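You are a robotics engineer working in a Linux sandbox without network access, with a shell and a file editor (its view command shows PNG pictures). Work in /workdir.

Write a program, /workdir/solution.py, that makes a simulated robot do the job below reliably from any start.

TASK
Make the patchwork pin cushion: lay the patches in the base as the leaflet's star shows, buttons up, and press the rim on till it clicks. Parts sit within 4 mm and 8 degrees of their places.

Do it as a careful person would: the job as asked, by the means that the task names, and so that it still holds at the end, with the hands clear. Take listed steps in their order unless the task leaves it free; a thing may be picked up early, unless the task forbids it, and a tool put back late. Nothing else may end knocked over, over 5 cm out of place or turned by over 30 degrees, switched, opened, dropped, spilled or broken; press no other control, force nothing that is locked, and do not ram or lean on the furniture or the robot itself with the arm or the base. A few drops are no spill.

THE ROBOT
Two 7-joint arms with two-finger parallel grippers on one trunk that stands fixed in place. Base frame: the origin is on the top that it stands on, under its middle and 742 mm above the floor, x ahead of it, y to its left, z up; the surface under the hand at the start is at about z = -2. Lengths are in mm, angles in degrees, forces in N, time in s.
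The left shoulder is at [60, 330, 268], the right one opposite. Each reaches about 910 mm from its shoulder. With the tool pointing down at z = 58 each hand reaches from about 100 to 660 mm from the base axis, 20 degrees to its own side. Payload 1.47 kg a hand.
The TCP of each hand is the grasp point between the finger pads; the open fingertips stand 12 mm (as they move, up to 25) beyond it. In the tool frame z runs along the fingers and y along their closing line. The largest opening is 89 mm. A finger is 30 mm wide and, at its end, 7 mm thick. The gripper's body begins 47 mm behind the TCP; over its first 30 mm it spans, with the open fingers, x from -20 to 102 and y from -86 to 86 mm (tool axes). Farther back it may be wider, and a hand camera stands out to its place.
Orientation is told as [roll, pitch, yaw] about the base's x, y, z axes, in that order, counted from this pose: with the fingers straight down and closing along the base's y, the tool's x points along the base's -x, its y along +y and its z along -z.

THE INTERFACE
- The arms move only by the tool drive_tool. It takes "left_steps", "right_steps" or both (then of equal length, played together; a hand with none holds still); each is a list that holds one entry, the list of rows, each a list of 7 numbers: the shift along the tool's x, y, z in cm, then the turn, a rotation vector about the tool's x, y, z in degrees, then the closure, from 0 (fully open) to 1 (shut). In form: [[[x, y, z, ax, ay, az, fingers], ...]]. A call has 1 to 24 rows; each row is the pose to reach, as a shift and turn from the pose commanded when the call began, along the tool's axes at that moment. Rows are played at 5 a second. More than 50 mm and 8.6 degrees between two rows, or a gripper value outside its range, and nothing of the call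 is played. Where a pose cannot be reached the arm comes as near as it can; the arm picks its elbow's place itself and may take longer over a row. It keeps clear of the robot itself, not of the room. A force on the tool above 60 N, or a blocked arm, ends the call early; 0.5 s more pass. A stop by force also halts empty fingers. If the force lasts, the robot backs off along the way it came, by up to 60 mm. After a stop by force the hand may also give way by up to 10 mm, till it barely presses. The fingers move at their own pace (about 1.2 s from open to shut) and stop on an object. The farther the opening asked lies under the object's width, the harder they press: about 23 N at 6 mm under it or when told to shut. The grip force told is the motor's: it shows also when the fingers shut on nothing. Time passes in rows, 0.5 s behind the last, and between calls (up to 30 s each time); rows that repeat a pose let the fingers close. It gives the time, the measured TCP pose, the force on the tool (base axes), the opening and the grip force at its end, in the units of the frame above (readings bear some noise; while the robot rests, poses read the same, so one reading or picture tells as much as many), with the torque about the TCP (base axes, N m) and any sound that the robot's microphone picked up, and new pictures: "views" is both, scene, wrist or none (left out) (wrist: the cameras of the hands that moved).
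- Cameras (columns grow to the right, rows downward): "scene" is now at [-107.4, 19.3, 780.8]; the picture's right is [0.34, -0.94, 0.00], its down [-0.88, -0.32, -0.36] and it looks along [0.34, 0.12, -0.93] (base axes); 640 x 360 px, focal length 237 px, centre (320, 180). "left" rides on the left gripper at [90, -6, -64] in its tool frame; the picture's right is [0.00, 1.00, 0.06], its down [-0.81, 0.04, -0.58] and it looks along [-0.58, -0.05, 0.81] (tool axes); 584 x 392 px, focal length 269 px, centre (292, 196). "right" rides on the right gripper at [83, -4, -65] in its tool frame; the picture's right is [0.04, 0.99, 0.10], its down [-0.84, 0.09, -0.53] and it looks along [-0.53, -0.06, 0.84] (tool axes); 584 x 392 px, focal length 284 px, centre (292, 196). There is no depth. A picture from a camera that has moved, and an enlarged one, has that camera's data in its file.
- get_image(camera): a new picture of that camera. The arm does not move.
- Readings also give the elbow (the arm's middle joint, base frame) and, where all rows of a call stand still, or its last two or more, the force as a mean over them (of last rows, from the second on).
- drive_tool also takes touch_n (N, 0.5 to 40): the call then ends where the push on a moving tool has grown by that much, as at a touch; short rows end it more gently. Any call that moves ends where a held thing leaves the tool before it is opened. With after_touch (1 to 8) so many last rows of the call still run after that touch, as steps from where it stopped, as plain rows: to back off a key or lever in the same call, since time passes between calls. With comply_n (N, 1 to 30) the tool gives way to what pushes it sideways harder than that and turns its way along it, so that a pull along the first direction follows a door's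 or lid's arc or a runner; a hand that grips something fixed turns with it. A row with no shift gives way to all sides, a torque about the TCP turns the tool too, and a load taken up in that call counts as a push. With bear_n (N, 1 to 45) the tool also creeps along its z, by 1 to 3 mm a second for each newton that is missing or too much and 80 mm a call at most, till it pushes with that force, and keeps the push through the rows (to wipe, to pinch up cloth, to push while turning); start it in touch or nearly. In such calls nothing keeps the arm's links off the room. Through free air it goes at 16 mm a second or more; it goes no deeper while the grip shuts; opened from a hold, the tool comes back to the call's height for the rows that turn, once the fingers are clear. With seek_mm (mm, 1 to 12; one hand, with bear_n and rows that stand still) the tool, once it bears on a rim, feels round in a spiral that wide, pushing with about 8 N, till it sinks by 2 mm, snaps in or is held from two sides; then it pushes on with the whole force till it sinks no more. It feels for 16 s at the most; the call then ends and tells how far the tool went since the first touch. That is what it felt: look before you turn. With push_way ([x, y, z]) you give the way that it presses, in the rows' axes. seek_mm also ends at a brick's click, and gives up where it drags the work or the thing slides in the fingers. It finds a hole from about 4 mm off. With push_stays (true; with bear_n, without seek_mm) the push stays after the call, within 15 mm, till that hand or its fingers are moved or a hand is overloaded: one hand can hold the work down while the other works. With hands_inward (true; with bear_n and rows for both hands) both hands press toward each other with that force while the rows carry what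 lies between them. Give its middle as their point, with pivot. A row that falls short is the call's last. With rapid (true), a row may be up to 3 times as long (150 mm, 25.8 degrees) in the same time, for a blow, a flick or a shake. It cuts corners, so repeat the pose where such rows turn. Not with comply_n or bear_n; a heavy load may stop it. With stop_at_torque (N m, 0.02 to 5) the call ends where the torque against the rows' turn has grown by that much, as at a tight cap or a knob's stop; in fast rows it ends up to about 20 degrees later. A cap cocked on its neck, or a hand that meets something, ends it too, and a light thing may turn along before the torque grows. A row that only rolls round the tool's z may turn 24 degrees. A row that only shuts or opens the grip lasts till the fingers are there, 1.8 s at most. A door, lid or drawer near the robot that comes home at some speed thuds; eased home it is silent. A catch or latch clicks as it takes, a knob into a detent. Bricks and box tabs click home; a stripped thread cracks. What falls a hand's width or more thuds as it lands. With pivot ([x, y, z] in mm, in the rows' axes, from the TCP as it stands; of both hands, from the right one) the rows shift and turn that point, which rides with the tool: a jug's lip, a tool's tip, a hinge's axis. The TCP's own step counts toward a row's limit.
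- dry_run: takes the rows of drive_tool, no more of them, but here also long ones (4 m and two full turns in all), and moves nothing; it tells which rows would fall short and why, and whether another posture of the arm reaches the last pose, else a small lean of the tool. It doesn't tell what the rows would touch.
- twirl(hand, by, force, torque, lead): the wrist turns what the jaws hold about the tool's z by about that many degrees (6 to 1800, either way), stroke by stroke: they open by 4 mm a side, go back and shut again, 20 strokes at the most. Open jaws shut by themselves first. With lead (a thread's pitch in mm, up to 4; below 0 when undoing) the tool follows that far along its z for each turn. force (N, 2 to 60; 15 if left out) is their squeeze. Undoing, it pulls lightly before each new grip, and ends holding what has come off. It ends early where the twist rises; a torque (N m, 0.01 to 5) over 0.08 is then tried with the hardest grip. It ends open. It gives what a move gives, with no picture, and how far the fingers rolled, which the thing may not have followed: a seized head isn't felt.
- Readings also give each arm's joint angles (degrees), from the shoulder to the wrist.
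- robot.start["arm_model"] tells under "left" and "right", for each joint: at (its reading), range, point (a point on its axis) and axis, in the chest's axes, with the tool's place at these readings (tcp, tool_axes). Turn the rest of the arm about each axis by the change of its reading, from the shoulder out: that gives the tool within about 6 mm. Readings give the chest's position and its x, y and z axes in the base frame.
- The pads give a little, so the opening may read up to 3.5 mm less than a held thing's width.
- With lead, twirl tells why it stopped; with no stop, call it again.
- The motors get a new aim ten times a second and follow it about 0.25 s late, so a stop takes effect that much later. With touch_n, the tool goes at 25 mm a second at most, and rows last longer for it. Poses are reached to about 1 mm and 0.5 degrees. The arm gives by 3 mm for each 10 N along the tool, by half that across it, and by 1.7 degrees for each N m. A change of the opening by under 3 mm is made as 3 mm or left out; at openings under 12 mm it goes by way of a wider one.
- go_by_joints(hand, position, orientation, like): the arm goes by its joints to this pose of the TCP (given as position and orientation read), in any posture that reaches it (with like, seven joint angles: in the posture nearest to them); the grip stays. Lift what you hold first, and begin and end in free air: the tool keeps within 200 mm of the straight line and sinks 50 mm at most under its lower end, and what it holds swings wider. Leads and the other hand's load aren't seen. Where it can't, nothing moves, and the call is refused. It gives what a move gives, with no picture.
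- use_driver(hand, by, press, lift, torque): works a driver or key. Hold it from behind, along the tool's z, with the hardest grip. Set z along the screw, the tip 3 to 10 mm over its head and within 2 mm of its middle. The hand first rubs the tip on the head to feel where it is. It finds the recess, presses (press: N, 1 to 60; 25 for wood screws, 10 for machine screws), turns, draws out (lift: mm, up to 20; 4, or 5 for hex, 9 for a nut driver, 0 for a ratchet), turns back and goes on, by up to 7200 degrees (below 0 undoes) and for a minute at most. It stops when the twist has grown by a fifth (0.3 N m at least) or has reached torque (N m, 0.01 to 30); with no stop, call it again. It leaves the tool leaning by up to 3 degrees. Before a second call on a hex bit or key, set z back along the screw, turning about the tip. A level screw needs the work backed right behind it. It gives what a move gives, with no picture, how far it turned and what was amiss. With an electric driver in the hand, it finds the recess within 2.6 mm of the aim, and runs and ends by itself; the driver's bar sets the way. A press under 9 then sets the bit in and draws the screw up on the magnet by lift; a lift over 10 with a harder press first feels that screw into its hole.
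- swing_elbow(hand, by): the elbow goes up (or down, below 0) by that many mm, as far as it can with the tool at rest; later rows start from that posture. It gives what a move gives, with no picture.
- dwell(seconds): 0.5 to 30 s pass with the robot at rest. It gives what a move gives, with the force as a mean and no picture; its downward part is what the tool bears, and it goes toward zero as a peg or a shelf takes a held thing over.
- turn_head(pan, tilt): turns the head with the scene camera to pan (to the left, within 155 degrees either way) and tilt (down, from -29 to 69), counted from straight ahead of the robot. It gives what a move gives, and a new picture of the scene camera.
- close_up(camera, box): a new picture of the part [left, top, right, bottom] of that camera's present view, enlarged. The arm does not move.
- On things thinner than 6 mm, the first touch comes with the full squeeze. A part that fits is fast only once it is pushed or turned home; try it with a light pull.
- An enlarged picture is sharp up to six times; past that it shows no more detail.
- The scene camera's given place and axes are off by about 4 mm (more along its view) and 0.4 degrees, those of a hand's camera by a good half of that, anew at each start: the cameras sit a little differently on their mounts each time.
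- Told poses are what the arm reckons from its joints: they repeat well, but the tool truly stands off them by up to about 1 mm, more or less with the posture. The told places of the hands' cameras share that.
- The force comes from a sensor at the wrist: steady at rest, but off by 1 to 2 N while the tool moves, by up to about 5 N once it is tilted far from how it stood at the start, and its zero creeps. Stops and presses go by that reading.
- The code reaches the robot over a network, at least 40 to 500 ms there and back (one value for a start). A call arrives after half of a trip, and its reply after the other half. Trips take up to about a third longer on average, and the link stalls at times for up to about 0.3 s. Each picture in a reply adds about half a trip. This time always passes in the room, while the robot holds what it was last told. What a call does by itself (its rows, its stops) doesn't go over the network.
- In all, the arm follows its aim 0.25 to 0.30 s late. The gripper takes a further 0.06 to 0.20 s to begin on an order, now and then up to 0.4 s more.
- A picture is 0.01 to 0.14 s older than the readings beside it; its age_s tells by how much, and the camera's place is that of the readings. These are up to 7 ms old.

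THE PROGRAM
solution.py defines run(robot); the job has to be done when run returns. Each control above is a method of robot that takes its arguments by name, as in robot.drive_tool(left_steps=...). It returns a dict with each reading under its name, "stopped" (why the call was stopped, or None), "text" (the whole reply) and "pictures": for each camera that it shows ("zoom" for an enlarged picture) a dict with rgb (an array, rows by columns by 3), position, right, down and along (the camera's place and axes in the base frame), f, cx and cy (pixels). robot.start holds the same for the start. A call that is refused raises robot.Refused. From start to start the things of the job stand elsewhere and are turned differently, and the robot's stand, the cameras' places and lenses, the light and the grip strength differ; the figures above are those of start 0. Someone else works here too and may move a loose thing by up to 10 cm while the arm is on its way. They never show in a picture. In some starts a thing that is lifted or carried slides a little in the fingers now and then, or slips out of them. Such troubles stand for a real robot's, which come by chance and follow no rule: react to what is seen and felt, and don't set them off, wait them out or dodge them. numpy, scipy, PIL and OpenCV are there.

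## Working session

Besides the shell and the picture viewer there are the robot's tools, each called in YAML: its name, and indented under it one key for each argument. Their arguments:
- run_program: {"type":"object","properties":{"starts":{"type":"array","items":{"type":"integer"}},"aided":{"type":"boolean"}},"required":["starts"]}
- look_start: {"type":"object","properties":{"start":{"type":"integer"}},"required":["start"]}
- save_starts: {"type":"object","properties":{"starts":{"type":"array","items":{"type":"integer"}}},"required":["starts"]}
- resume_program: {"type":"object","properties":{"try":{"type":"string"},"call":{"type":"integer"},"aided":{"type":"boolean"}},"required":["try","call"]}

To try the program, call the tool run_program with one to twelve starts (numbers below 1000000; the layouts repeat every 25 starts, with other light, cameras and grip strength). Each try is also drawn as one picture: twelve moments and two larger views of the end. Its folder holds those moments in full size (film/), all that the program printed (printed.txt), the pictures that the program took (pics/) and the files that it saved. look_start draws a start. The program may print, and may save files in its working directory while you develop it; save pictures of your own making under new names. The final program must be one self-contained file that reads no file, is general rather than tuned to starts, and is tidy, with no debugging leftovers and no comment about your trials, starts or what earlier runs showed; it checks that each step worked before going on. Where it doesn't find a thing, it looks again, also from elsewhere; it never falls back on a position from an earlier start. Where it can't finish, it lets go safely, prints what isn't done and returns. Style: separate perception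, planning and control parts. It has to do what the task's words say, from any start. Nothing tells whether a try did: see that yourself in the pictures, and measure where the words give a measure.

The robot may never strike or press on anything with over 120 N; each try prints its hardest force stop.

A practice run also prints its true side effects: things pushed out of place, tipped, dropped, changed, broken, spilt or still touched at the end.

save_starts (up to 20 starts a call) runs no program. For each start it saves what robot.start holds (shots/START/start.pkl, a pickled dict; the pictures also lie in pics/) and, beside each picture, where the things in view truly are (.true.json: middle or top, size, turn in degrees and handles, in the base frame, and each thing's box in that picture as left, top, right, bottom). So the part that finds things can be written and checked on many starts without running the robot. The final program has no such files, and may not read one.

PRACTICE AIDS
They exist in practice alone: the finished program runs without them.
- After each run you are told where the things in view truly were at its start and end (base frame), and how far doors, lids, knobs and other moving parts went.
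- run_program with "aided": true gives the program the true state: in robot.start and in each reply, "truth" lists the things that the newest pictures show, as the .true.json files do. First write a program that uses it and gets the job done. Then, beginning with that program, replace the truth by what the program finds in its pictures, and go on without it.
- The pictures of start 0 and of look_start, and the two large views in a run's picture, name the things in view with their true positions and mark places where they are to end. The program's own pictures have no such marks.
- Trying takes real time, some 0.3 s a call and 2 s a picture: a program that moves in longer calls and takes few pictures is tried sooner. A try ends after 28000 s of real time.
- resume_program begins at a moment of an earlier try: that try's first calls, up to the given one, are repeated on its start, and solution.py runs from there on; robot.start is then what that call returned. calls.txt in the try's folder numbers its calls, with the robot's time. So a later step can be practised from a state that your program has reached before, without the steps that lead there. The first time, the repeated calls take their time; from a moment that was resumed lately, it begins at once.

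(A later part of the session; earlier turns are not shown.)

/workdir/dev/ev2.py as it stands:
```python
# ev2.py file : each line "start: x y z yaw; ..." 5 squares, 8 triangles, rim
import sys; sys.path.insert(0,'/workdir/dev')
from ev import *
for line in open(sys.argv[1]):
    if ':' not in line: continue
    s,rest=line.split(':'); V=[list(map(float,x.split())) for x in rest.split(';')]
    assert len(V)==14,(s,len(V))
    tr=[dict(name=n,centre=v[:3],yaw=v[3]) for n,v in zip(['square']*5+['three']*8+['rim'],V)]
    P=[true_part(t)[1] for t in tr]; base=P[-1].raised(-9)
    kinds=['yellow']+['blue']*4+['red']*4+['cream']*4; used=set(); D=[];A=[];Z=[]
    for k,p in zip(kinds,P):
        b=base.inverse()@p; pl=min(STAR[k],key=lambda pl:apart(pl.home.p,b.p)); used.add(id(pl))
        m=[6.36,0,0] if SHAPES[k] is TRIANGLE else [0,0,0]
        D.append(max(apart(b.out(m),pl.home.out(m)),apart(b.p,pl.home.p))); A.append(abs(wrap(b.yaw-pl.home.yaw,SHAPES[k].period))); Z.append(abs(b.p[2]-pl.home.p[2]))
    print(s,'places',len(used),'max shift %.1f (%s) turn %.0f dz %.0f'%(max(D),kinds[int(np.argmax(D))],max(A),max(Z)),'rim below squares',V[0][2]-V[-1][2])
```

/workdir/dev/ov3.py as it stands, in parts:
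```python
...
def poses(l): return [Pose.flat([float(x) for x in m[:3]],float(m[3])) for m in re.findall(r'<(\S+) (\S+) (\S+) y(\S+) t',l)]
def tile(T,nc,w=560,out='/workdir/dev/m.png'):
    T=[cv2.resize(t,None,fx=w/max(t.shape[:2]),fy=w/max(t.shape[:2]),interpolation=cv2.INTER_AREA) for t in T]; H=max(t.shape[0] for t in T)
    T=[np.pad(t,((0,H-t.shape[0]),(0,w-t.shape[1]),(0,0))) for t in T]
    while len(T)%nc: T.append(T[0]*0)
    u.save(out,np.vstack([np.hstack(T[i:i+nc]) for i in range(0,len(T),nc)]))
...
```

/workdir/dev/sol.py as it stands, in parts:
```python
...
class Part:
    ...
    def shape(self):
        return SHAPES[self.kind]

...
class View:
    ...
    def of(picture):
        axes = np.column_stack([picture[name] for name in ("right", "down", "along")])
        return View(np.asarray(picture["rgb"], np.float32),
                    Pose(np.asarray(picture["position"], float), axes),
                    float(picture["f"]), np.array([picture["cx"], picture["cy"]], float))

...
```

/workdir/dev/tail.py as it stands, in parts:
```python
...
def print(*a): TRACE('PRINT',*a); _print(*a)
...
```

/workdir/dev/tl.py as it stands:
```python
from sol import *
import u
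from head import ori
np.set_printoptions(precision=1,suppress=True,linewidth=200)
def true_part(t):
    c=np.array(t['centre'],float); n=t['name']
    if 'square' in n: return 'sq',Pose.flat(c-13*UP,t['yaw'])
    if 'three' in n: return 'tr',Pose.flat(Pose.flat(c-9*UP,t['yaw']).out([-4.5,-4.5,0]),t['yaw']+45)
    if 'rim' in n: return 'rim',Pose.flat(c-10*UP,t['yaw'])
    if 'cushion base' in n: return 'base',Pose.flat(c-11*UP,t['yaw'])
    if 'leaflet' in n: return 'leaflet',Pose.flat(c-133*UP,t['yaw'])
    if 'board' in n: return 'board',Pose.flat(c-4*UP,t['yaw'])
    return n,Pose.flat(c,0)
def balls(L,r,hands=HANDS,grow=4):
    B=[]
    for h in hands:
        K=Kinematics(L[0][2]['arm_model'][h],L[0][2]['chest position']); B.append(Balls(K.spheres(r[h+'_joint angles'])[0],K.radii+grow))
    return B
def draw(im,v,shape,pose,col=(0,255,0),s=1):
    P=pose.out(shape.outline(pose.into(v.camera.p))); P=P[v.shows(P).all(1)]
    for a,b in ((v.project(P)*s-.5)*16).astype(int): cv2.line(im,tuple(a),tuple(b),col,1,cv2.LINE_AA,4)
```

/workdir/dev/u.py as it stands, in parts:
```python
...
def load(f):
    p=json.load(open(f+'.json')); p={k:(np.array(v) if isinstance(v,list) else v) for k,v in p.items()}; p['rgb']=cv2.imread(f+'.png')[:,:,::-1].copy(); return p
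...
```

run_program:
  starts: [142,143,144,145,146,147,148,149]

```text
start 142: the program ran to its end; ended at 854 s after 491 calls; force stops 0; side effects: patch cream10 on the floor; picture: runs/050_start142/film.png
truly, at the start (base frame, mm): square patch middle [385.0, 263.0, 12.0], turned -87.0 degrees; square patch middle [188.0, 438.0, 12.0], turned -97.0 degrees; square patch middle [389.0, 348.0, 12.0], turned -88.0 degrees; square patch middle [29.0, -155.0, 4.0], turned 16.0 degrees; square patch middle [288.0, 433.0, 12.0], turned -96.0 degrees; three-cornered patch middle [181.0, 364.0, 8.0], turned -89.0 degrees; three-cornered patch middle [159.0, -25.0, 8.0], turned -91.0 degrees; three-cornered patch middle [388.0, 435.0, 8.0], turned -96.0 degrees; three-cornered patch middle [281.0, 359.0, 8.0], turned -88.0 degrees; three-cornered patch middle [183.0, 269.0, 8.0], turned 83.0 degrees; three-cornered patch middle [4.0, -233.0, 0.0], turned -102.0 degrees; three-cornered patch middle [289.0, 265.0, 8.0], turned 85.0 degrees; three-cornered patch middle [387.0, 173.0, 8.0], turned 91.0 degrees; cushion rim middle [310.0, -216.0, 9.0], turned -7.0 degrees; pin cushion leaflet middle [552.0, 144.0, 123.0], turned -90.0 degrees; brown project board middle [278.0, 113.0, -5.0], turned -93.0 degrees
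truly, at the end (base frame, mm): square patch middle [385.0, 263.0, 12.0], turned -87.0 degrees; square patch middle [187.0, 166.0, 22.0], turned -5.0 degrees; square patch middle [279.0, 64.0, 22.0], turned 177.0 degrees; square patch middle [284.0, 162.0, 22.0], turned -93.0 degrees; square patch middle [181.0, 70.0, 22.0], turned 177.0 degrees; three-cornered patch middle [239.0, 80.0, 18.0], turned 175.0 degrees; three-cornered patch middle [271.0, 121.0, 18.0], turned -93.0 degrees; three-cornered patch middle [196.0, 111.0, 18.0], turned 86.0 degrees; three-cornered patch middle [227.0, 153.0, 18.0], turned -5.0 degrees; three-cornered patch middle [287.0, 106.0, 18.0], turned 88.0 degrees; three-cornered patch middle [-234.0, -271.0, -728.0], turned -53.0 degrees; three-cornered patch middle [242.0, 168.0, 18.0], turned 177.0 degrees; three-cornered patch middle [222.0, 62.0, 18.0], turned -3.0 degrees; cushion rim middle [310.0, -216.0, 9.0], turned -7.0 degrees
Setback: a cream patch is not where it was seen
Setback: a cream patch is nowhere to be seen
Setback: a cream patch is nowhere to be seen
Setback: a cream patch is nowhere to be seen
Setback: a cream patch is nowhere to be seen
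Setback: a cream patch is nowhere to be seen
Setback: a cream patch is nowhere to be seen
Setback: a cream patch is nowhere to be seen
Setback: a cream patch is nowhere to be seen
Setback: a cream patch is nowhere to be seen
Not done: the rim has not clicked; parts not laid: 1 x cream, 1 x yellow, 1 x rim.

start 143: the program ran to its end; ended at 636 s after 387 calls; force stops 0; side effects: none; picture: runs/050_start143/film.png
truly, at the start (base frame, mm): square patch middle [459.0, 330.0, 16.0], turned -85.0 degrees; square patch middle [461.0, 415.0, 16.0], turned -86.0 degrees; square patch middle [15.0, -206.0, 8.0], turned -106.0 degrees; square patch middle [358.0, 498.0, 16.0], turned -94.0 degrees; three-cornered patch middle [241.0, 36.0, 12.0], turned -89.0 degrees; three-cornered patch middle [458.0, 502.0, 12.0], turned -94.0 degrees; three-cornered patch middle [352.0, 423.0, 12.0], turned -86.0 degrees; three-cornered patch middle [257.0, 331.0, 12.0], turned 85.0 degrees; three-cornered patch middle [126.0, -178.0, 4.0], turned 21.0 degrees; three-cornered patch middle [363.0, 329.0, 12.0], turned 87.0 degrees; three-cornered patch middle [464.0, 240.0, 12.0], turned 93.0 degrees; cushion rim middle [406.0, -111.0, 13.0], turned -82.0 degrees; pin cushion leaflet middle [646.0, 270.0, 128.0], turned -95.0 degrees; brown project board middle [356.0, 178.0, 0.0], turned -91.0 degrees; teal t-shirt middle [692.0, -211.0, 23.0], its own corners (two of the hem, then the upper outer ends) [[630.0, -191.0, -3.0], [656.0, -279.0, -3.0], [686.0, -307.0, -3.0], [650.0, -128.0, -3.0]], the middle of its top edge [791.0, -234.0, -3.0], 20% lying open; weighted cushion base middle [311.0, 179.0, 15.0], turned -91.0 degrees
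truly, at the end (base frame, mm): square patch middle [311.0, 180.0, 26.0], turned -91.0 degrees; square patch middle [261.0, 133.0, 26.0], turned 178.0 degrees; square patch middle [359.0, 130.0, 26.0], turned 178.0 degrees; square patch middle [263.0, 229.0, 26.0], turned 89.0 degrees; square patch middle [360.0, 227.0, 26.0], turned 178.0 degrees; three-cornered patch middle [267.0, 174.0, 22.0], turned 89.0 degrees; three-cornered patch middle [354.0, 184.0, 22.0], turned -91.0 degrees; three-cornered patch middle [305.0, 223.0, 22.0], turned -1.0 degrees; three-cornered patch middle [316.0, 136.0, 22.0], turned 179.0 degrees; three-cornered patch middle [319.0, 233.0, 22.0], turned 179.0 degrees; three-cornered patch middle [257.0, 187.0, 22.0], turned -90.0 degrees; three-cornered patch middle [364.0, 172.0, 22.0], turned 89.0 degrees; three-cornered patch middle [302.0, 126.0, 22.0], turned -2.0 degrees; cushion rim middle [311.0, 179.0, 23.0], turned 178.0 degrees
The pin cushion is made.

start 144: the program ran to its end; ended at 602 s after 380 calls; force stops 0; side effects: none; picture: runs/050_start144/film.png
truly, at the start (base frame, mm): square patch middle [429.0, 34.0, 20.0], turned -70.0 degrees; square patch middle [191.0, 145.0, 20.0], turned -80.0 degrees; square patch middle [409.0, 117.0, 20.0], turned -71.0 degrees; square patch middle [227.0, -460.0, 12.0], turned 126.0 degrees; square patch middle [288.0, 169.0, 20.0], turned -79.0 degrees; three-cornered patch middle [205.0, 72.0, 16.0], turned -72.0 degrees; three-cornered patch middle [296.0, -307.0, 16.0], turned -74.0 degrees; three-cornered patch middle [383.0, 200.0, 16.0], turned -79.0 degrees; three-cornered patch middle [302.0, 96.0, 16.0], turned -71.0 degrees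; three-cornered patch middle [233.0, -18.0, 16.0], turned 100.0 degrees; three-cornered patch middle [337.0, 8.0, 16.0], turned 102.0 degrees; three-cornered patch middle [458.0, -52.0, 16.0], turned 108.0 degrees; cushion rim middle [535.0, -413.0, 17.0], turned 82.0 degrees; pin cushion leaflet middle [617.0, 14.0, 132.0], turned -73.0 degrees; brown project board middle [369.0, -140.0, 3.0], turned -76.0 degrees; weighted cushion base middle [326.0, -151.0, 18.0], turned -76.0 degrees
truly, at the end (base frame, mm): square patch middle [326.0, -152.0, 30.0], turned -76.0 degrees; square patch middle [290.0, -211.0, 30.0], turned 14.0 degrees; square patch middle [361.0, -92.0, 30.0], turned -76.0 degrees; square patch middle [267.0, -116.0, 30.0], turned 14.0 degrees; square patch middle [384.0, -187.0, 30.0], turned -77.0 degrees; three-cornered patch middle [343.0, -192.0, 26.0], turned -166.0 degrees; three-cornered patch middle [367.0, -134.0, 26.0], turned -76.0 degrees; three-cornered patch middle [286.0, -169.0, 26.0], turned 104.0 degrees; three-cornered patch middle [309.0, -111.0, 26.0], turned 14.0 degrees; three-cornered patch middle [320.0, -97.0, 26.0], turned -166.0 degrees; three-cornered patch middle [332.0, -206.0, 26.0], turned 15.0 degrees; three-cornered patch middle [380.0, -146.0, 26.0], turned 102.0 degrees; three-cornered patch middle [271.0, -158.0, 26.0], turned -75.0 degrees; cushion rim middle [326.0, -151.0, 27.0], turned 14.0 degrees
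The pin cushion is made.

start 145: the program ran to its end; ended at 708 s after 382 calls; force stops 0; side effects: none; picture: runs/050_start145/film.png
truly, at the start (base frame, mm): square patch middle [467.0, 19.0, 12.0], turned -42.0 degrees; square patch middle [206.0, 420.0, 12.0], turned -87.0 degrees; square patch middle [419.0, 367.0, 12.0], turned -78.0 degrees; square patch middle [111.0, -150.0, 4.0], turned 54.0 degrees; square patch middle [305.0, 433.0, 12.0], turned -86.0 degrees; three-cornered patch middle [211.0, 346.0, 8.0], turned -79.0 degrees; three-cornered patch middle [258.0, -41.0, 8.0], turned -81.0 degrees; three-cornered patch middle [403.0, 452.0, 8.0], turned -86.0 degrees; three-cornered patch middle [310.0, 358.0, 8.0], turned -78.0 degrees; three-cornered patch middle [229.0, 253.0, 8.0], turned 93.0 degrees; three-cornered patch middle [116.0, -233.0, 0.0], turned -86.0 degrees; three-cornered patch middle [335.0, 267.0, 8.0], turned 95.0 degrees; three-cornered patch middle [448.0, 193.0, 8.0], turned 101.0 degrees; cushion rim middle [482.0, -165.0, 9.0], turned 30.0 degrees; pin cushion leaflet middle [627.0, 222.0, 124.0], turned -82.0 degrees; weighted cushion base middle [306.0, 110.0, 10.0], turned -83.0 degrees
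truly, at the end (base frame, mm): square patch middle [305.0, 111.0, 22.0], turned 7.0 degrees; square patch middle [251.0, 152.0, 22.0], turned 8.0 degrees; square patch middle [360.0, 68.0, 22.0], turned -83.0 degrees; square patch middle [263.0, 56.0, 22.0], turned -173.0 degrees; square patch middle [346.0, 165.0, 22.0], turned -83.0 degrees; three-cornered patch middle [293.0, 153.0, 18.0], turned 8.0 degrees; three-cornered patch middle [317.0, 69.0, 18.0], turned -173.0 degrees; three-cornered patch middle [263.0, 98.0, 18.0], turned 98.0 degrees; three-cornered patch middle [347.0, 123.0, 18.0], turned -82.0 degrees; three-cornered patch middle [360.0, 109.0, 18.0], turned 97.0 degrees; three-cornered patch middle [305.0, 165.0, 18.0], turned -174.0 degrees; three-cornered patch middle [306.0, 55.0, 18.0], turned 7.0 degrees; three-cornered patch middle [251.0, 108.0, 18.0], turned -82.0 degrees; cushion rim middle [306.0, 110.0, 19.0], turned 97.0 degrees
The pin cushion is made.

start 146: the program ran to its end; ended at 734 s after 392 calls; force stops 0; side effects: none; picture: runs/050_start146/film.png
truly, at the start (base frame, mm): square patch middle [407.0, 334.0, 16.0], turned -75.0 degrees; square patch middle [178.0, 463.0, 16.0], turned -85.0 degrees; square patch middle [393.0, 418.0, 16.0], turned -76.0 degrees; square patch middle [69.0, -145.0, 8.0], turned -113.0 degrees; square patch middle [277.0, 479.0, 16.0], turned -84.0 degrees; three-cornered patch middle [187.0, 389.0, 11.0], turned -77.0 degrees; three-cornered patch middle [248.0, 4.0, 11.0], turned -79.0 degrees; three-cornered patch middle [285.0, 405.0, 11.0], turned -76.0 degrees; three-cornered patch middle [208.0, 297.0, 11.0], turned 95.0 degrees; three-cornered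 patch middle [272.0, -90.0, 11.0], turned 102.0 degrees; three-cornered patch middle [313.0, 314.0, 11.0], turned 97.0 degrees; three-cornered patch middle [429.0, 246.0, 11.0], turned 103.0 degrees; cushion rim middle [447.0, -190.0, 12.0], turned 6.0 degrees; teal t-shirt middle [737.0, -154.0, 22.0], its own corners (two of the hem, then the upper outer ends) [[672.0, -147.0, -4.0], [715.0, -228.0, -4.0], [749.0, -250.0, -4.0], [680.0, -81.0, -4.0]], the middle of its top edge [839.0, -159.0, -4.0], 20% lying open; pin cushion leaflet middle [587.0, 328.0, 127.0], turned -84.0 degrees; brown project board middle [334.0, 164.0, -1.0], turned -81.0 degrees
truly, at the end (base frame, mm): square patch middle [290.0, 158.0, 26.0], turned -81.0 degrees; square patch middle [331.0, 213.0, 26.0], turned -81.0 degrees; square patch middle [346.0, 118.0, 26.0], turned -171.0 degrees; square patch middle [234.0, 197.0, 26.0], turned -171.0 degrees; square patch middle [250.0, 101.0, 26.0], turned -170.0 degrees; three-cornered patch middle [276.0, 198.0, 21.0], turned 9.0 degrees; three-cornered patch middle [333.0, 171.0, 21.0], turned -81.0 degrees; three-cornered patch middle [249.0, 145.0, 21.0], turned 99.0 degrees; three-cornered patch middle [304.0, 115.0, 21.0], turned -171.0 degrees; three-cornered patch middle [345.0, 159.0, 21.0], turned 99.0 degrees; three-cornered patch middle [235.0, 155.0, 21.0], turned -81.0 degrees; three-cornered patch middle [292.0, 102.0, 21.0], turned 10.0 degrees; three-cornered patch middle [289.0, 211.0, 21.0], turned -171.0 degrees; cushion rim middle [290.0, 157.0, 22.0], turned -171.0 degrees
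Setback: stopped in row 2 (right hand): the held thing left the tool; the commanded pose is now the measured one
The pin cushion is made.

start 147: the program ran to its end; ended at 652 s after 379 calls; force stops 0; side effects: none; picture: runs/050_start147/film.png
truly, at the start (base frame, mm): square patch middle [435.0, 235.0, 20.0], turned -83.0 degrees; square patch middle [228.0, 397.0, 20.0], turned -93.0 degrees; square patch middle [434.0, 320.0, 20.0], turned -84.0 degrees; square patch middle [205.0, -322.0, 14.0], turned -30.0 degrees; square patch middle [328.0, 398.0, 20.0], turned -92.0 degrees; three-cornered patch middle [225.0, 322.0, 16.0], turned -85.0 degrees; three-cornered patch middle [228.0, -68.0, 16.0], turned -87.0 degrees; three-cornered patch middle [428.0, 406.0, 16.0], turned -92.0 degrees; three-cornered patch middle [325.0, 324.0, 16.0], turned -84.0 degrees; three-cornered patch middle [233.0, 228.0, 16.0], turned 87.0 degrees; three-cornered patch middle [141.0, -244.0, 8.0], turned -98.0 degrees; three-cornered patch middle [339.0, 230.0, 16.0], turned 89.0 degrees; three-cornered patch middle [444.0, 144.0, 16.0], turned 95.0 degrees; cushion rim middle [432.0, -243.0, 17.0], turned 120.0 degrees; pin cushion leaflet middle [625.0, 148.0, 132.0], turned -92.0 degrees; brown project board middle [338.0, 78.0, 3.0], turned -89.0 degrees
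truly, at the end (base frame, mm): square patch middle [293.0, 78.0, 30.0], turned -89.0 degrees; square patch middle [243.0, 126.0, 30.0], turned 1.0 degrees; square patch middle [342.0, 30.0, 30.0], turned -89.0 degrees; square patch middle [244.0, 28.0, 30.0], turned 1.0 degrees; square patch middle [340.0, 127.0, 30.0], turned -89.0 degrees; three-cornered patch middle [250.0, 71.0, 26.0], turned 91.0 degrees; three-cornered patch middle [338.0, 86.0, 26.0], turned -89.0 degrees; three-cornered patch middle [299.0, 35.0, 26.0], turned -179.0 degrees; three-cornered patch middle [285.0, 121.0, 26.0], turned 1.0 degrees; three-cornered patch middle [297.0, 132.0, 26.0], turned -180.0 degrees; three-cornered patch middle [239.0, 84.0, 26.0], turned -91.0 degrees; three-cornered patch middle [346.0, 72.0, 26.0], turned 91.0 degrees; three-cornered patch middle [286.0, 24.0, 26.0], turned 1.0 degrees; cushion rim middle [293.0, 78.0, 27.0], turned 90.0 degrees
The pin cushion is made.

start 148: the program ran to its end; ended at 570 s after 360 calls; force stops 0; side effects: none; picture: runs/050_start148/film.png
truly, at the start (base frame, mm): square patch middle [507.0, 232.0, 11.0], turned -94.0 degrees; square patch middle [334.0, 430.0, 11.0], turned -104.0 degrees; square patch middle [522.0, 315.0, 11.0], turned -95.0 degrees; square patch middle [158.0, -195.0, 6.0], turned -66.0 degrees; square patch middle [433.0, 413.0, 11.0], turned -103.0 degrees; three-cornered patch middle [317.0, 357.0, 7.0], turned -96.0 degrees; three-cornered patch middle [247.0, -26.0, 7.0], turned -98.0 degrees; three-cornered patch middle [532.0, 402.0, 7.0], turned -103.0 degrees; three-cornered patch middle [416.0, 340.0, 7.0], turned -95.0 degrees; three-cornered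 patch middle [307.0, 263.0, 7.0], turned 76.0 degrees; three-cornered patch middle [90.0, -105.0, -1.0], turned -166.0 degrees; three-cornered patch middle [412.0, 245.0, 7.0], turned 78.0 degrees; three-cornered patch middle [498.0, 141.0, 7.0], turned 84.0 degrees; cushion rim middle [418.0, -175.0, 8.0], turned 94.0 degrees; weighted cushion base middle [337.0, 104.0, 10.0], turned -100.0 degrees; brown project board middle [382.0, 97.0, -5.0], turned -100.0 degrees
truly, at the end (base frame, mm): square patch middle [337.0, 104.0, 21.0], turned -101.0 degrees; square patch middle [281.0, 65.0, 21.0], turned 169.0 degrees; square patch middle [395.0, 144.0, 21.0], turned -101.0 degrees; square patch middle [299.0, 162.0, 21.0], turned -11.0 degrees; square patch middle [377.0, 48.0, 21.0], turned -100.0 degrees; three-cornered patch middle [338.0, 148.0, 17.0], turned -11.0 degrees; three-cornered patch middle [382.0, 104.0, 17.0], turned -101.0 degrees; three-cornered patch middle [294.0, 107.0, 17.0], turned 79.0 degrees; three-cornered patch middle [337.0, 60.0, 17.0], turned 169.0 degrees; three-cornered patch middle [390.0, 87.0, 17.0], turned 80.0 degrees; three-cornered patch middle [285.0, 121.0, 17.0], turned -100.0 degrees; three-cornered patch middle [355.0, 156.0, 17.0], turned 168.0 degrees; three-cornered patch middle [321.0, 52.0, 17.0], turned -10.0 degrees; cushion rim middle [338.0, 105.0, 18.0], turned -11.0 degrees
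The pin cushion is made.

start 149: the program ran to its end; ended at 964 s after 550 calls; force stops 0; side effects: none; picture: runs/050_start149/film.png
truly, at the start (base frame, mm): square patch middle [418.0, 265.0, 11.0], turned -74.0 degrees; square patch middle [187.0, 392.0, 11.0], turned -84.0 degrees; square patch middle [403.0, 349.0, 11.0], turned -75.0 degrees; square patch middle [219.0, -169.0, 5.0], turned -7.0 degrees; square patch middle [286.0, 409.0, 11.0], turned -83.0 degrees; three-cornered patch middle [197.0, 318.0, 7.0], turned -76.0 degrees; three-cornered patch middle [188.0, -8.0, -1.0], turned -32.0 degrees; three-cornered patch middle [382.0, 433.0, 7.0], turned -83.0 degrees; three-cornered patch middle [295.0, 335.0, 7.0], turned -75.0 degrees; three-cornered patch middle [219.0, 226.0, 7.0], turned 96.0 degrees; three-cornered patch middle [163.0, -344.0, -1.0], turned -119.0 degrees; three-cornered patch middle [324.0, 245.0, 7.0], turned 98.0 degrees; cushion rim middle [499.0, -211.0, 7.0], turned -52.0 degrees; brown project board middle [347.0, 95.0, -6.0], turned -80.0 degrees; weighted cushion base middle [303.0, 87.0, 9.0], turned -80.0 degrees; pin cushion leaflet middle [593.0, 225.0, 123.0], turned -79.0 degrees
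truly, at the end (base frame, mm): square patch middle [303.0, 87.0, 21.0], turned -170.0 degrees; square patch middle [246.0, 127.0, 21.0], turned 10.0 degrees; square patch middle [263.0, 31.0, 21.0], turned -171.0 degrees; square patch middle [359.0, 48.0, 21.0], turned 10.0 degrees; square patch middle [342.0, 144.0, 21.0], turned 10.0 degrees; three-cornered patch middle [288.0, 127.0, 17.0], turned 10.0 degrees; three-cornered patch middle [316.0, 46.0, 17.0], turned -170.0 degrees; three-cornered patch middle [261.0, 73.0, 17.0], turned 100.0 degrees; three-cornered patch middle [345.0, 100.0, 17.0], turned -80.0 degrees; three-cornered patch middle [299.0, 142.0, 17.0], turned -169.0 degrees; three-cornered patch middle [305.0, 33.0, 17.0], turned 9.0 degrees; three-cornered patch middle [357.0, 90.0, 17.0], turned 100.0 degrees; three-cornered patch middle [248.0, 82.0, 17.0], turned -80.0 degrees; cushion rim middle [303.0, 87.0, 18.0], turned 100.0 degrees
Setback: stopped in row 5 (left hand): the held thing left the tool; the commanded pose is now the measured one
Setback: a blue patch slipped out of the fingers
Setback: the right arm fell short
Setback: stopped (right hand): the held thing left the tool; the commanded pose is now the measured one
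Setback: the rim slipped out of the fingers
Setback: the rim does not go over the wall
The pin cushion is made.
```

View /workdir/runs/050_start142/film.png

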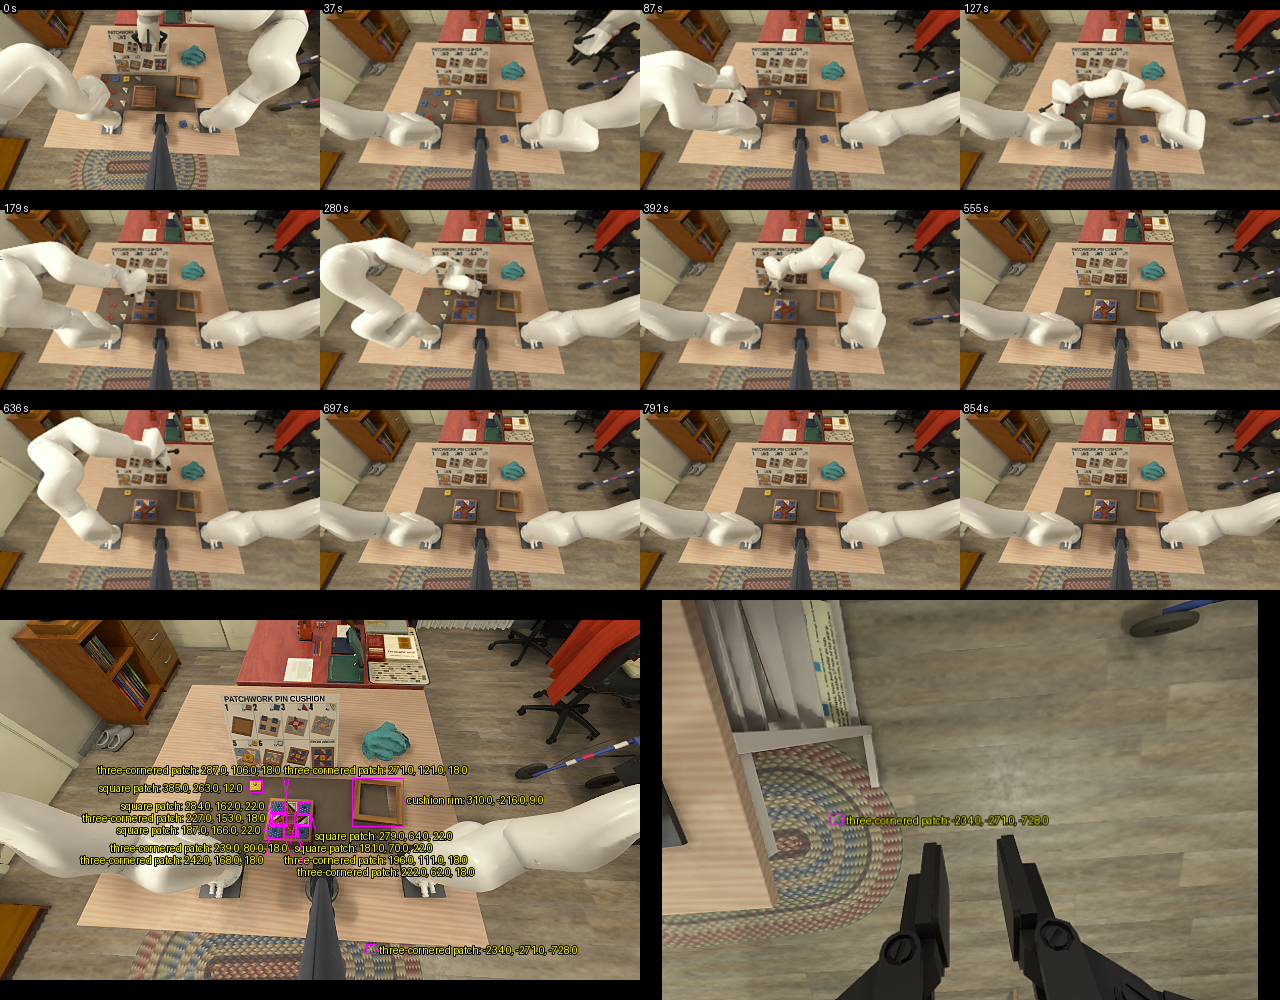

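```bash
cd /workdir; cat > dev/r050.txt <<'E'
143: 311 180 26 -91;261 133 26 178;359 130 26 178;263 229 26 89;360 227 26 178;267 174 22 89;354 184 22 -91;305 223 22 -1;316 136 22 179;319 233 22 179;257 187 22 -90;364 172 22 89;302 126 22 -2;311 179 23 178
144: 326 -152 30 -76;290 -211 30 14;361 -92 30 -76;267 -116 30 14;384 -187 30 -77;343 -192 26 -166;367 -134 26 -76;286 -169 26 104;309 -111 26 14;320 -97 26 -166;332 -206 26 15;380 -146 26 102;271 -158 26 -75;326 -151 27 14
145: 305 111 22 7;251 152 22 8;360 68 22 -83;263 56 22 -173;346 165 22 -83;293 153 18 8;317 69 18 -173;263 98 18 98;347 123 18 -82;360 109 18 97;305 165 18 -174;306 55 18 7;251 108 18 -82;306 110 19 97
146: 290 158 26 -81;331 213 26 -81;346 118 26 -171;234 197 26 -171;250 101 26 -170;276 198 21 9;333 171 21 -81;249 145 21 99;304 115 21 -171;345 159 21 99;235 155 21 -81;292 102 21 10;289 211 21 -171;290 157 22 -171
147: 293 78 30 -89;243 126 30 1;342 30 30 -89;244 28 30 1;340 127 30 -89;250 71 26 91;338 86 26 -89;299 35 26 -179;285 121 26 1;297 132 26 -180;239 84 26 -91;346 72 26 91;286 24 26 1;293 78 27 90
148: 337 104 21 -101;281 65 21 169;395 144 21 -101;299 162 21 -11;377 48 21 -100;338 148 17 -11;382 104 17 -101;294 107 17 79;337 60 17 169;390 87 17 80;285 121 17 -100;355 156 17 168;321 52 17 -10;338 105 18 -11
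149: 303 87 21 -170;246 127 21 10;263 31 21 -171;359 48 21 10;342 144 21 10;288 127 17 10;316 46 17 -170;261 73 17 100;345 100 17 -80;299 142 17 -169;305 33 17 9;357 90 17 100;248 82 17 -80;303 87 18 100
E
python3 dev/ev2.py dev/r050.txt
python3 - <<'E'
import json,glob,numpy as np
np.set_printoptions(precision=0,suppress=True)
for f in sorted(glob.glob('/workdir/runs/050_start142/pics/*.json')):
    j=json.load(open(f))
    if 'position' not in j: print(f,j); break
    p=np.array(j['position']); R=np.array([j['right'],j['down'],j['along']]).T
    import cv2
    im=cv2.imread(f.replace('.json','.png')); h,w=im.shape[:2]
    d=R@[(w/2-j['cx'])/j['f'],(h/2-j['cy'])/j['f'],1]
    t=p-d*(p[2]-10)/d[2]
    if np.hypot(t[0]-4,t[1]+233)<220: print(f[-14:],p,t)
E
```

```text
143 places 13 max shift 2.4 (red) turn 2 dz 1 rim below squares 3.0
144 places 13 max shift 3.0 (cream) turn 2 dz 1 rim below squares 3.0
145 places 13 max shift 2.8 (red) turn 1 dz 1 rim below squares 3.0
146 places 13 max shift 2.7 (red) turn 1 dz 1 rim below squares 4.0
147 places 13 max shift 3.5 (red) turn 1 dz 1 rim below squares 3.0
148 places 13 max shift 2.8 (red) turn 1 dz 1 rim below squares 3.0
149 places 13 max shift 2.5 (red) turn 1 dz 1 rim below squares 3.0
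/012_zoom.json [-95.   0. 788.] [  52. -316.   10.]
/024_zoom.json [ 132. -224.  296.] [  59. -288.   10.]
/122_zoom.json [ 128. -103.  161.] [  32. -153.   10.]
/315_zoom.json [ -88. -199.  228.] [  -3. -233.   10.]
/350_zoom.json [-95.   0. 788.] [  52. -316.   10.]
/370_zoom.json [-95.   0. 788.] [  52. -316.   10.]
/384_zoom.json [ 190. -297.  260.] [ 138. -349.   10.]
/393_zoom.json [-95.   0. 788.] [  52. -316.   10.]
/415_zoom.json [-95.   0. 788.] [  52. -316.   10.]
/426_zoom.json [ 220. -239.  297.] [ 130. -275.   10.]
/437_zoom.json [-95.   0. 788.] [  52. -316.   10.]
/447_zoom.json [ -56. -341.  291.] [   7. -410.   10.]
/464_zoom.json [-95.   0. 788.] [  52. -316.   10.]
/489_zoom.json [-95.   0. 788.] [  52. -316.   10.]
/499_zoom.json [ 73. -92. 272.] [  2. -54.  10.]
/512_zoom.json [-95.   0. 788.] [  52. -316.   10.]
/520_zoom.json [ 226. -348.  310.] [ 123. -359.   10.]
/522_zoom.json [  57. -202.  280.] [  24. -283.   10.]
/536_zoom.json [-95.   0. 788.] [  52. -316.   10.]
```

```bash
cd /workdir && ls runs/050_start142/pics | grep png | awk -F_ '$1>=295 && $1<=352' | tr '\n' ' '; cat > dev/pic2.py <<'E'
# pic2.py run ncols numbers... : montage from pics/
import sys,glob,cv2,numpy as np
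d='/workdir/runs/'+sys.argv[1]; nc=int(sys.argv[2]); T=[]
for c in sys.argv[3:]:
    im=cv2.imread(glob.glob(d+'/pics/%03d_*.png'%int(c))[0]); s=460/max(im.shape[:2]); im=cv2.resize(im,None,fx=s,fy=s,interpolation=cv2.INTER_AREA)
    t=np.zeros((460,460,3),'u1'); t[:im.shape[0],:im.shape[1]]=im; cv2.putText(t,'#'+c,(4,16),0,0.55,(0,255,0),2); T.append((t,im.shape[0]))
H=max(h for t,h in T); T=[t[:H] for t,h in T]
while len(T)%nc: T.append(T[0]*0)
cv2.imwrite('/workdir/dev/m.png',np.vstack([np.hstack(T[i:i+nc]) for i in range(0,len(T),nc)]))
E
python3 dev/pic2.py 050_start142 3 12 24 122 315 350 522; sed -n 275,320p runs/050_start142/calls.txt | tr '\n' ';'
```

```text
301_zoom.png 302_zoom.png 304_zoom.png 305_zoom.png 312_zoom.png 315_zoom.png 334_zoom.png 338_zoom.png 340_zoom.png 342_zoom.png 346_scene.png 347_zoom.png 348_zoom.png 349_zoom.png 350_zoom.png 351_zoom.png 352_zoom.png 275 420.8 s close_up;276 423.4 s drive_tool;277 428.1 s drive_tool;278 429.1 s drive_tool;279 430.1 s drive_tool;280 431.4 s drive_tool;281 433.8 s drive_tool;282 438.2 s go_by_joints;283 439.7 s go_by_joints;284 441.7 s go_by_joints;285 444.1 s go_by_joints;286 445.6 s go_by_joints;287 447.6 s drive_tool;288 453.0 s drive_tool;289 455.2 s drive_tool;290 456.4 s drive_tool;291 458.2 s drive_tool;292 460.5 s go_by_joints;293 460.5 s close_up;294 461.8 s drive_tool;295 463.5 s go_by_joints;296 463.6 s close_up;297 466.2 s go_by_joints;298 466.2 s close_up;299 469.7 s go_by_joints;300 469.7 s close_up;301 472.1 s go_by_joints;302 473.8 s go_by_joints;303 475.4 s go_by_joints;304 476.5 s turn_head;305 485.1 s close_up;306 488.2 s close_up;307 489.0 s close_up;308 489.8 s close_up;309 490.8 s close_up;310 491.8 s close_up;311 493.0 s close_up;312 494.2 s close_up;313 495.3 s close_up;314 498.5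 s go_by_joints;315 500.3 s go_by_joints;316 500.3 s close_up;317 503.3 s go_by_joints;318 503.3 s close_up;319 506.8 s go_by_joints;320 506.9 s close_up;
```

View /workdir/dev/m.png

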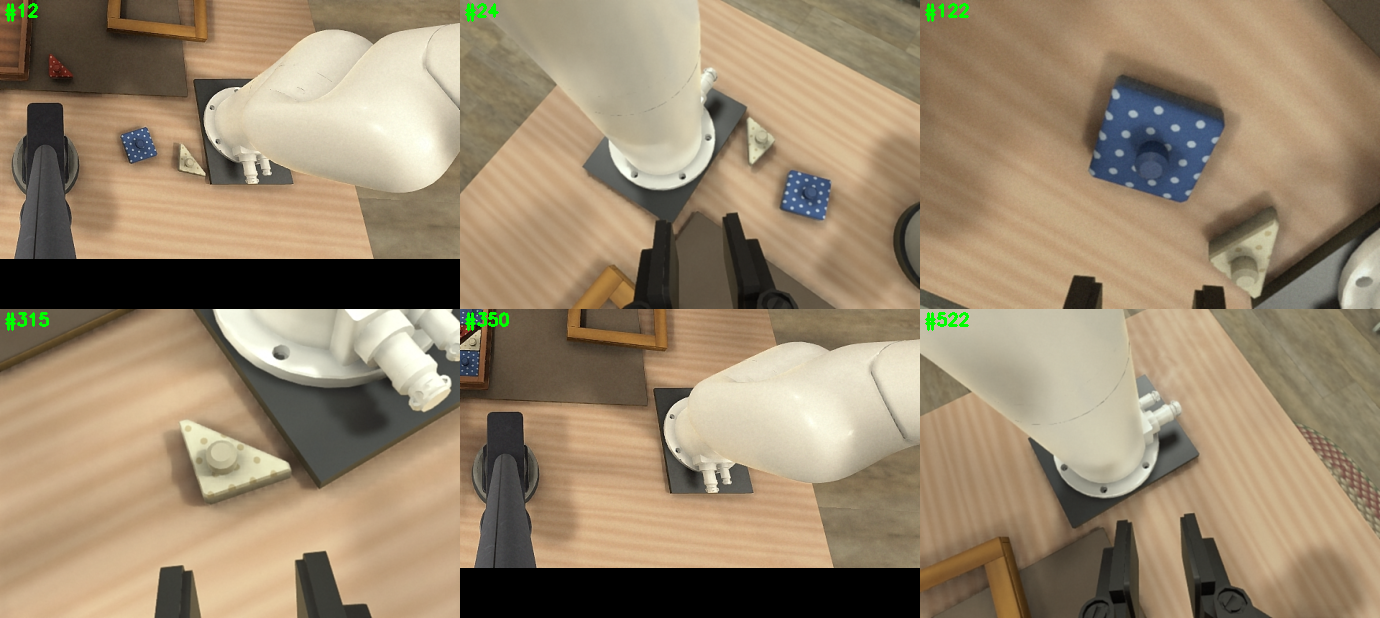

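```bash
cd /workdir && cp solution.py dev/final_v1.py && cp -r src /tmp/src_v1 && cat > solution.py <<'E'
def run(robot):
    s=robot.start
    print({k:s[k] for k in s if k.startswith('right') or k in('stopped','heard','time')})
    r=robot.get_image(camera='right')
    print([(t['name'],t['centre']) for t in r['truth'] if 'three' in t['name'] and t['centre'][0]<100])
E
```

```text
(no output)
```

resume_program:
  try: "050_start142"
  call: 281
  aided: true

```text
start 142: the program ran to its end; ended at 434 s after 1 calls; force stops 0; side effects: patch cream10 is still touched; picture: runs/051_start142/film.png
truly, at the start (base frame, mm): square patch middle [385.0, 263.0, 12.0], turned -87.0 degrees; square patch middle [188.0, 438.0, 12.0], turned -97.0 degrees; square patch middle [389.0, 348.0, 12.0], turned -88.0 degrees; square patch middle [29.0, -155.0, 4.0], turned 16.0 degrees; square patch middle [288.0, 433.0, 12.0], turned -96.0 degrees; three-cornered patch middle [181.0, 364.0, 8.0], turned -89.0 degrees; three-cornered patch middle [159.0, -25.0, 8.0], turned -91.0 degrees; three-cornered patch middle [388.0, 435.0, 8.0], turned -96.0 degrees; three-cornered patch middle [281.0, 359.0, 8.0], turned -88.0 degrees; three-cornered patch middle [183.0, 269.0, 8.0], turned 83.0 degrees; three-cornered patch middle [4.0, -233.0, 0.0], turned -102.0 degrees; three-cornered patch middle [289.0, 265.0, 8.0], turned 85.0 degrees; three-cornered patch middle [387.0, 173.0, 8.0], turned 91.0 degrees; cushion rim middle [310.0, -216.0, 9.0], turned -7.0 degrees; pin cushion leaflet middle [552.0, 144.0, 123.0], turned -90.0 degrees; brown project board middle [278.0, 113.0, -5.0], turned -93.0 degrees
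truly, at the end (base frame, mm): square patch middle [385.0, 263.0, 12.0], turned -87.0 degrees; square patch middle [187.0, 166.0, 22.0], turned -5.0 degrees; square patch middle [279.0, 64.0, 22.0], turned 177.0 degrees; square patch middle [284.0, 162.0, 22.0], turned -93.0 degrees; square patch middle [181.0, 70.0, 22.0], turned 177.0 degrees; three-cornered patch middle [239.0, 80.0, 18.0], turned 175.0 degrees; three-cornered patch middle [271.0, 121.0, 18.0], turned -93.0 degrees; three-cornered patch middle [196.0, 111.0, 18.0], turned 86.0 degrees; three-cornered patch middle [227.0, 153.0, 18.0], turned -5.0 degrees; three-cornered patch middle [287.0, 106.0, 18.0], turned 88.0 degrees; three-cornered patch middle [-72.0, -192.0, 67.0], turned -102.0 degrees; three-cornered patch middle [242.0, 168.0, 18.0], turned 177.0 degrees; three-cornered patch middle [222.0, 62.0, 18.0], turned -3.0 degrees; cushion rim middle [310.0, -216.0, 9.0], turned -7.0 degrees; weighted cushion base middle [233.0, 116.0, 10.0], turned -93.0 degrees
{'stopped': None, 'time': 433.8, 'right_position': [-87.3, -184.2, 101.0], 'right_orientation': [-0.6, 51.9, 152.1], 'right_wrist_force': [-2.1, 0.2, 0.7], 'right_wrist_torque': [0.04, -0.1, 0.09], 'right_opening': 12.4, 'right_grip_force': 0.2, 'right_joint angles': [43.9, -49.0, 97.8, 136.3, 23.5, 92.9, 137.6], 'right_elbow': [-139.1, -448.8, 454.9], "right joints allow a turn about the tool's z of": [80.0, -340.0]}
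[('three-cornered patch', [-72.0, -192.0, 67.0])]
```

resume_program:
  try: "050_start142"
  call: 282
  aided: true

```text
start 142: the program ran to its end; ended at 438 s after 1 calls; force stops 0; side effects: patch cream10 is still touched; picture: runs/052_start142/film.png
truly, at the start (base frame, mm): square patch middle [385.0, 263.0, 12.0], turned -87.0 degrees; square patch middle [188.0, 438.0, 12.0], turned -97.0 degrees; square patch middle [389.0, 348.0, 12.0], turned -88.0 degrees; square patch middle [29.0, -155.0, 4.0], turned 16.0 degrees; square patch middle [288.0, 433.0, 12.0], turned -96.0 degrees; three-cornered patch middle [181.0, 364.0, 8.0], turned -89.0 degrees; three-cornered patch middle [159.0, -25.0, 8.0], turned -91.0 degrees; three-cornered patch middle [388.0, 435.0, 8.0], turned -96.0 degrees; three-cornered patch middle [281.0, 359.0, 8.0], turned -88.0 degrees; three-cornered patch middle [183.0, 269.0, 8.0], turned 83.0 degrees; three-cornered patch middle [4.0, -233.0, 0.0], turned -102.0 degrees; three-cornered patch middle [289.0, 265.0, 8.0], turned 85.0 degrees; three-cornered patch middle [387.0, 173.0, 8.0], turned 91.0 degrees; cushion rim middle [310.0, -216.0, 9.0], turned -7.0 degrees; pin cushion leaflet middle [552.0, 144.0, 123.0], turned -90.0 degrees; brown project board middle [278.0, 113.0, -5.0], turned -93.0 degrees
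truly, at the end (base frame, mm): square patch middle [385.0, 263.0, 12.0], turned -87.0 degrees; square patch middle [187.0, 166.0, 22.0], turned -5.0 degrees; square patch middle [279.0, 64.0, 22.0], turned 177.0 degrees; square patch middle [284.0, 162.0, 22.0], turned -93.0 degrees; square patch middle [181.0, 70.0, 22.0], turned 177.0 degrees; three-cornered patch middle [239.0, 80.0, 18.0], turned 175.0 degrees; three-cornered patch middle [271.0, 121.0, 18.0], turned -93.0 degrees; three-cornered patch middle [196.0, 111.0, 18.0], turned 86.0 degrees; three-cornered patch middle [227.0, 153.0, 18.0], turned -5.0 degrees; three-cornered patch middle [287.0, 106.0, 18.0], turned 88.0 degrees; three-cornered patch middle [-347.0, -55.0, 443.0], turned -63.0 degrees; three-cornered patch middle [242.0, 168.0, 18.0], turned 177.0 degrees; three-cornered patch middle [222.0, 62.0, 18.0], turned -3.0 degrees; cushion rim middle [310.0, -216.0, 9.0], turned -7.0 degrees
{'stopped': None, 'time': 438.2, 'right_position': [-333.0, -80.9, 471.8], 'right_orientation': [-46.1, 9.5, 176.0], 'right_wrist_force': [3.1, -0.1, 1.8], 'right_wrist_torque': [-0.19, 0.36, 0.3], 'right_opening': 12.4, 'right_grip_force': 0.3, 'right_joint angles': [70.7, -43.4, 64.9, 99.3, -1.1, 75.2, 137.7], 'right_elbow': [-46.1, -488.8, 495.9]}
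[('three-cornered patch', [-347.0, -55.0, 443.0])]
```

```bash
cd /workdir && cp dev/final_v1.py solution.py; grep -h -B1 "gripped" runs/0{39,40,42}_*/trace.txt | grep -v '^--' | paste - - | awk '$4=="touch"{printf "pitch %.0f open %.1f force %.0f\n",$7,$11,$12}' | sort | uniq -c | sort -k3,3n -k5,5n | column -c 200; grep -n "PINCH" src/*; ls runs/052_start142/pics | tail -3
```

```text
src/50_arm.py:9:PINCH = 12.0  # holds a soft triangle's button without curling the patch
src/60_job.py:189:        arm.set_opening(PINCH if part.shape is TRIANGLE else GRIP)
325_right.json
325_right.pngbash: column: command not found
```

```bash
cd /workdir && cat dev/plan_all.py; cat dev/carry.py; cat dev/logger.py dev/tail.py
```

```text
import sys,time; sys.path.insert(0,'/workdir/dev')
from ds import *
from multiprocessing import Pool
np.set_printoptions(precision=0)
L=u.log('/workdir/runs/039_start124',False)
LAY[24].append([t for t in L[373][2]['truth'] if 'three' in t['name'] and t['centre'][0]>700][0])
K={h:Kinematics(L[0][2]['arm_model'][h],L[0][2]['chest position']) for h in HANDS}
def one(n):
    TT=[true_part(t) for t in LAY[n] if 'yaw' in t]; T=dict(TT); out=[]
    sc=Scene(); sc.leaflet=T['leaflet']; sc.parts=[Part('base',T['base'])]; sc.move_base(T['base'])
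    sc.vacated=[Part('blue',p) for k,p in TT if k=='sq' and p.p[2]>sc.table+4][:3]
    pl=Planner(K,sc); J={h:parked(np.zeros(7)) for h in HANDS}
    for k,p in TT:
        if k not in('sq','tr','rim'): continue
        part=Part({'sq':'blue','tr':'cream','rim':'rim'}[k],p); sc.leaflet_doubt=10.
        homes=[sc.base@x.home for x in PLACES[part.kind]]
        a=pl.transfers(J,part,homes,True); b=[]
        if least_cost(a)>AWKWARD and k!='rim':
            if sc.behind_leaflet(p.p): sc.leaflet_doubt=0.
            b=pl.transfers(J,part,[q for q in sc.resting_poses(part) if pl.handy(q.p)],False)
        def s(t):
            if not t: return '-'
            t=t[0]; room=pl.room(t.pick.hand,J); Q=K[t.pick.hand].postures(p@t.grip.tool); q=Q[travel(Q,t.pick.posture).argmin()]
            return '%s p%d c%d self%d'%(t.pick.hand[0],round(180-t.grip.tool.tilt),t.cost,room.gaps(q[None],True)[0,-1]+14)
        t=b if least_cost(b)+REGRIP<least_cost(a) else a; note=''
        if t:
            t=t[0]; h=t.pick.hand; t0=time.time(); r1=pl.route(h,J,t.pick.posture); J2={**J,h:t.pick.posture}
            e=pl.deliveries(h,J2,part.shape,t.grip.tool,t.targets)[0]; r2=pl.route(h,J2,e.posture,load_points(part.shape,t.grip.tool))
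            if r1 is None or r2 is None or time.time()-t0>4: note='ROUTE %s %s %.1f'%(r1 and len(r1),r2 and len(r2),time.time()-t0)
        if note or least_cost(a)>AWKWARD: out.append(f'{n} {k} {p.p[:2]} {s(a)} | {s(b)} {"L"*int(sc.behind_leaflet(p.p))} {note}')
    return out
if __name__=='__main__':
    for o in Pool(2).imap(one,[int(a) for a in sys.argv[1:]] or range(25)):
        for l in o: print(l,flush=True)
import sys; sys.path.insert(0,'/workdir/dev')
from tl import *
import glob,os
for d in sorted(glob.glob('/workdir/runs/'+sys.argv[1]+'*')):
    L=u.log(d,False); K={x:Kinematics(L[0][2]['arm_model'][x],L[0][2]['chest position']) for x in HANDS}; last={}; out=[]
    for i,(n,kw,r) in enumerate(L):
        if n=='go_by_joints' and 'refused' not in r:
            h=kw['hand']
            if 9<last[h+'_opening']<15:
                o,a=K[h].frames(np.linspace(last[h+'_joint angles'],r[h+'_joint angles'],30)); p=o[:,7]; R=a[:,7]
                up=R[0].T@UP; tilt=np.degrees(np.arccos(np.clip((R@up)[:,2],-1,1))); dist=length(np.diff(p,axis=0)).sum()
                out.append('#%d z%d..%d t%d d%d %.1fs'%(i,p[:,2].min(),p[:,2].max(),tilt.max(),dist,r['time']-last['time']))
        last.update(r)
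    print(os.path.basename(d),' | '.join(out))

import pickle as _pk, time as _tm
class Logged:
    def __init__(s,robot):
        s._r=robot; s.start=robot.start; s.Refused=robot.Refused; s._f=open('log.pkl','wb'); s._put('start',{},robot.start)
    def _put(s,name,kw,r):
        r=dict(r)
        if 'pictures' in r: r['pictures']={c:{**{k:v for k,v in p.items() if k!='rgb'},'sum':int(np.asarray(p['rgb']).sum(dtype=np.int64))} for c,p in r['pictures'].items()}
        _pk.dump((name,kw,r),s._f); s._f.flush()
    def __getattr__(s,name):
        f=getattr(s._r,name)
        def g(**kw):
            try: r=f(**kw)
            except s._r.Refused as e: s._put(name,kw,{'refused':str(e)}); raise
            s._put(name,kw,r); return r
        return g

_run=run
def print(*a): TRACE('PRINT',*a); _print(*a)
def run(robot):
    _tf[0]=open('trace.txt','w'); _tf[1]=-1
    put=Logged._put
    def _put(s,n,kw,r): _tf[1]+=1; _tf[2]=r.get('time',_tf[2]); put(s,n,kw,r); r.get('heard') and TRACE('HEARD',r['heard']); (r.get('stopped') and 'as much as was asked' not in r['stopped']) and TRACE('STOP',n,r['stopped'])
    Logged._put=_put
    _run(Logged(robot))
```

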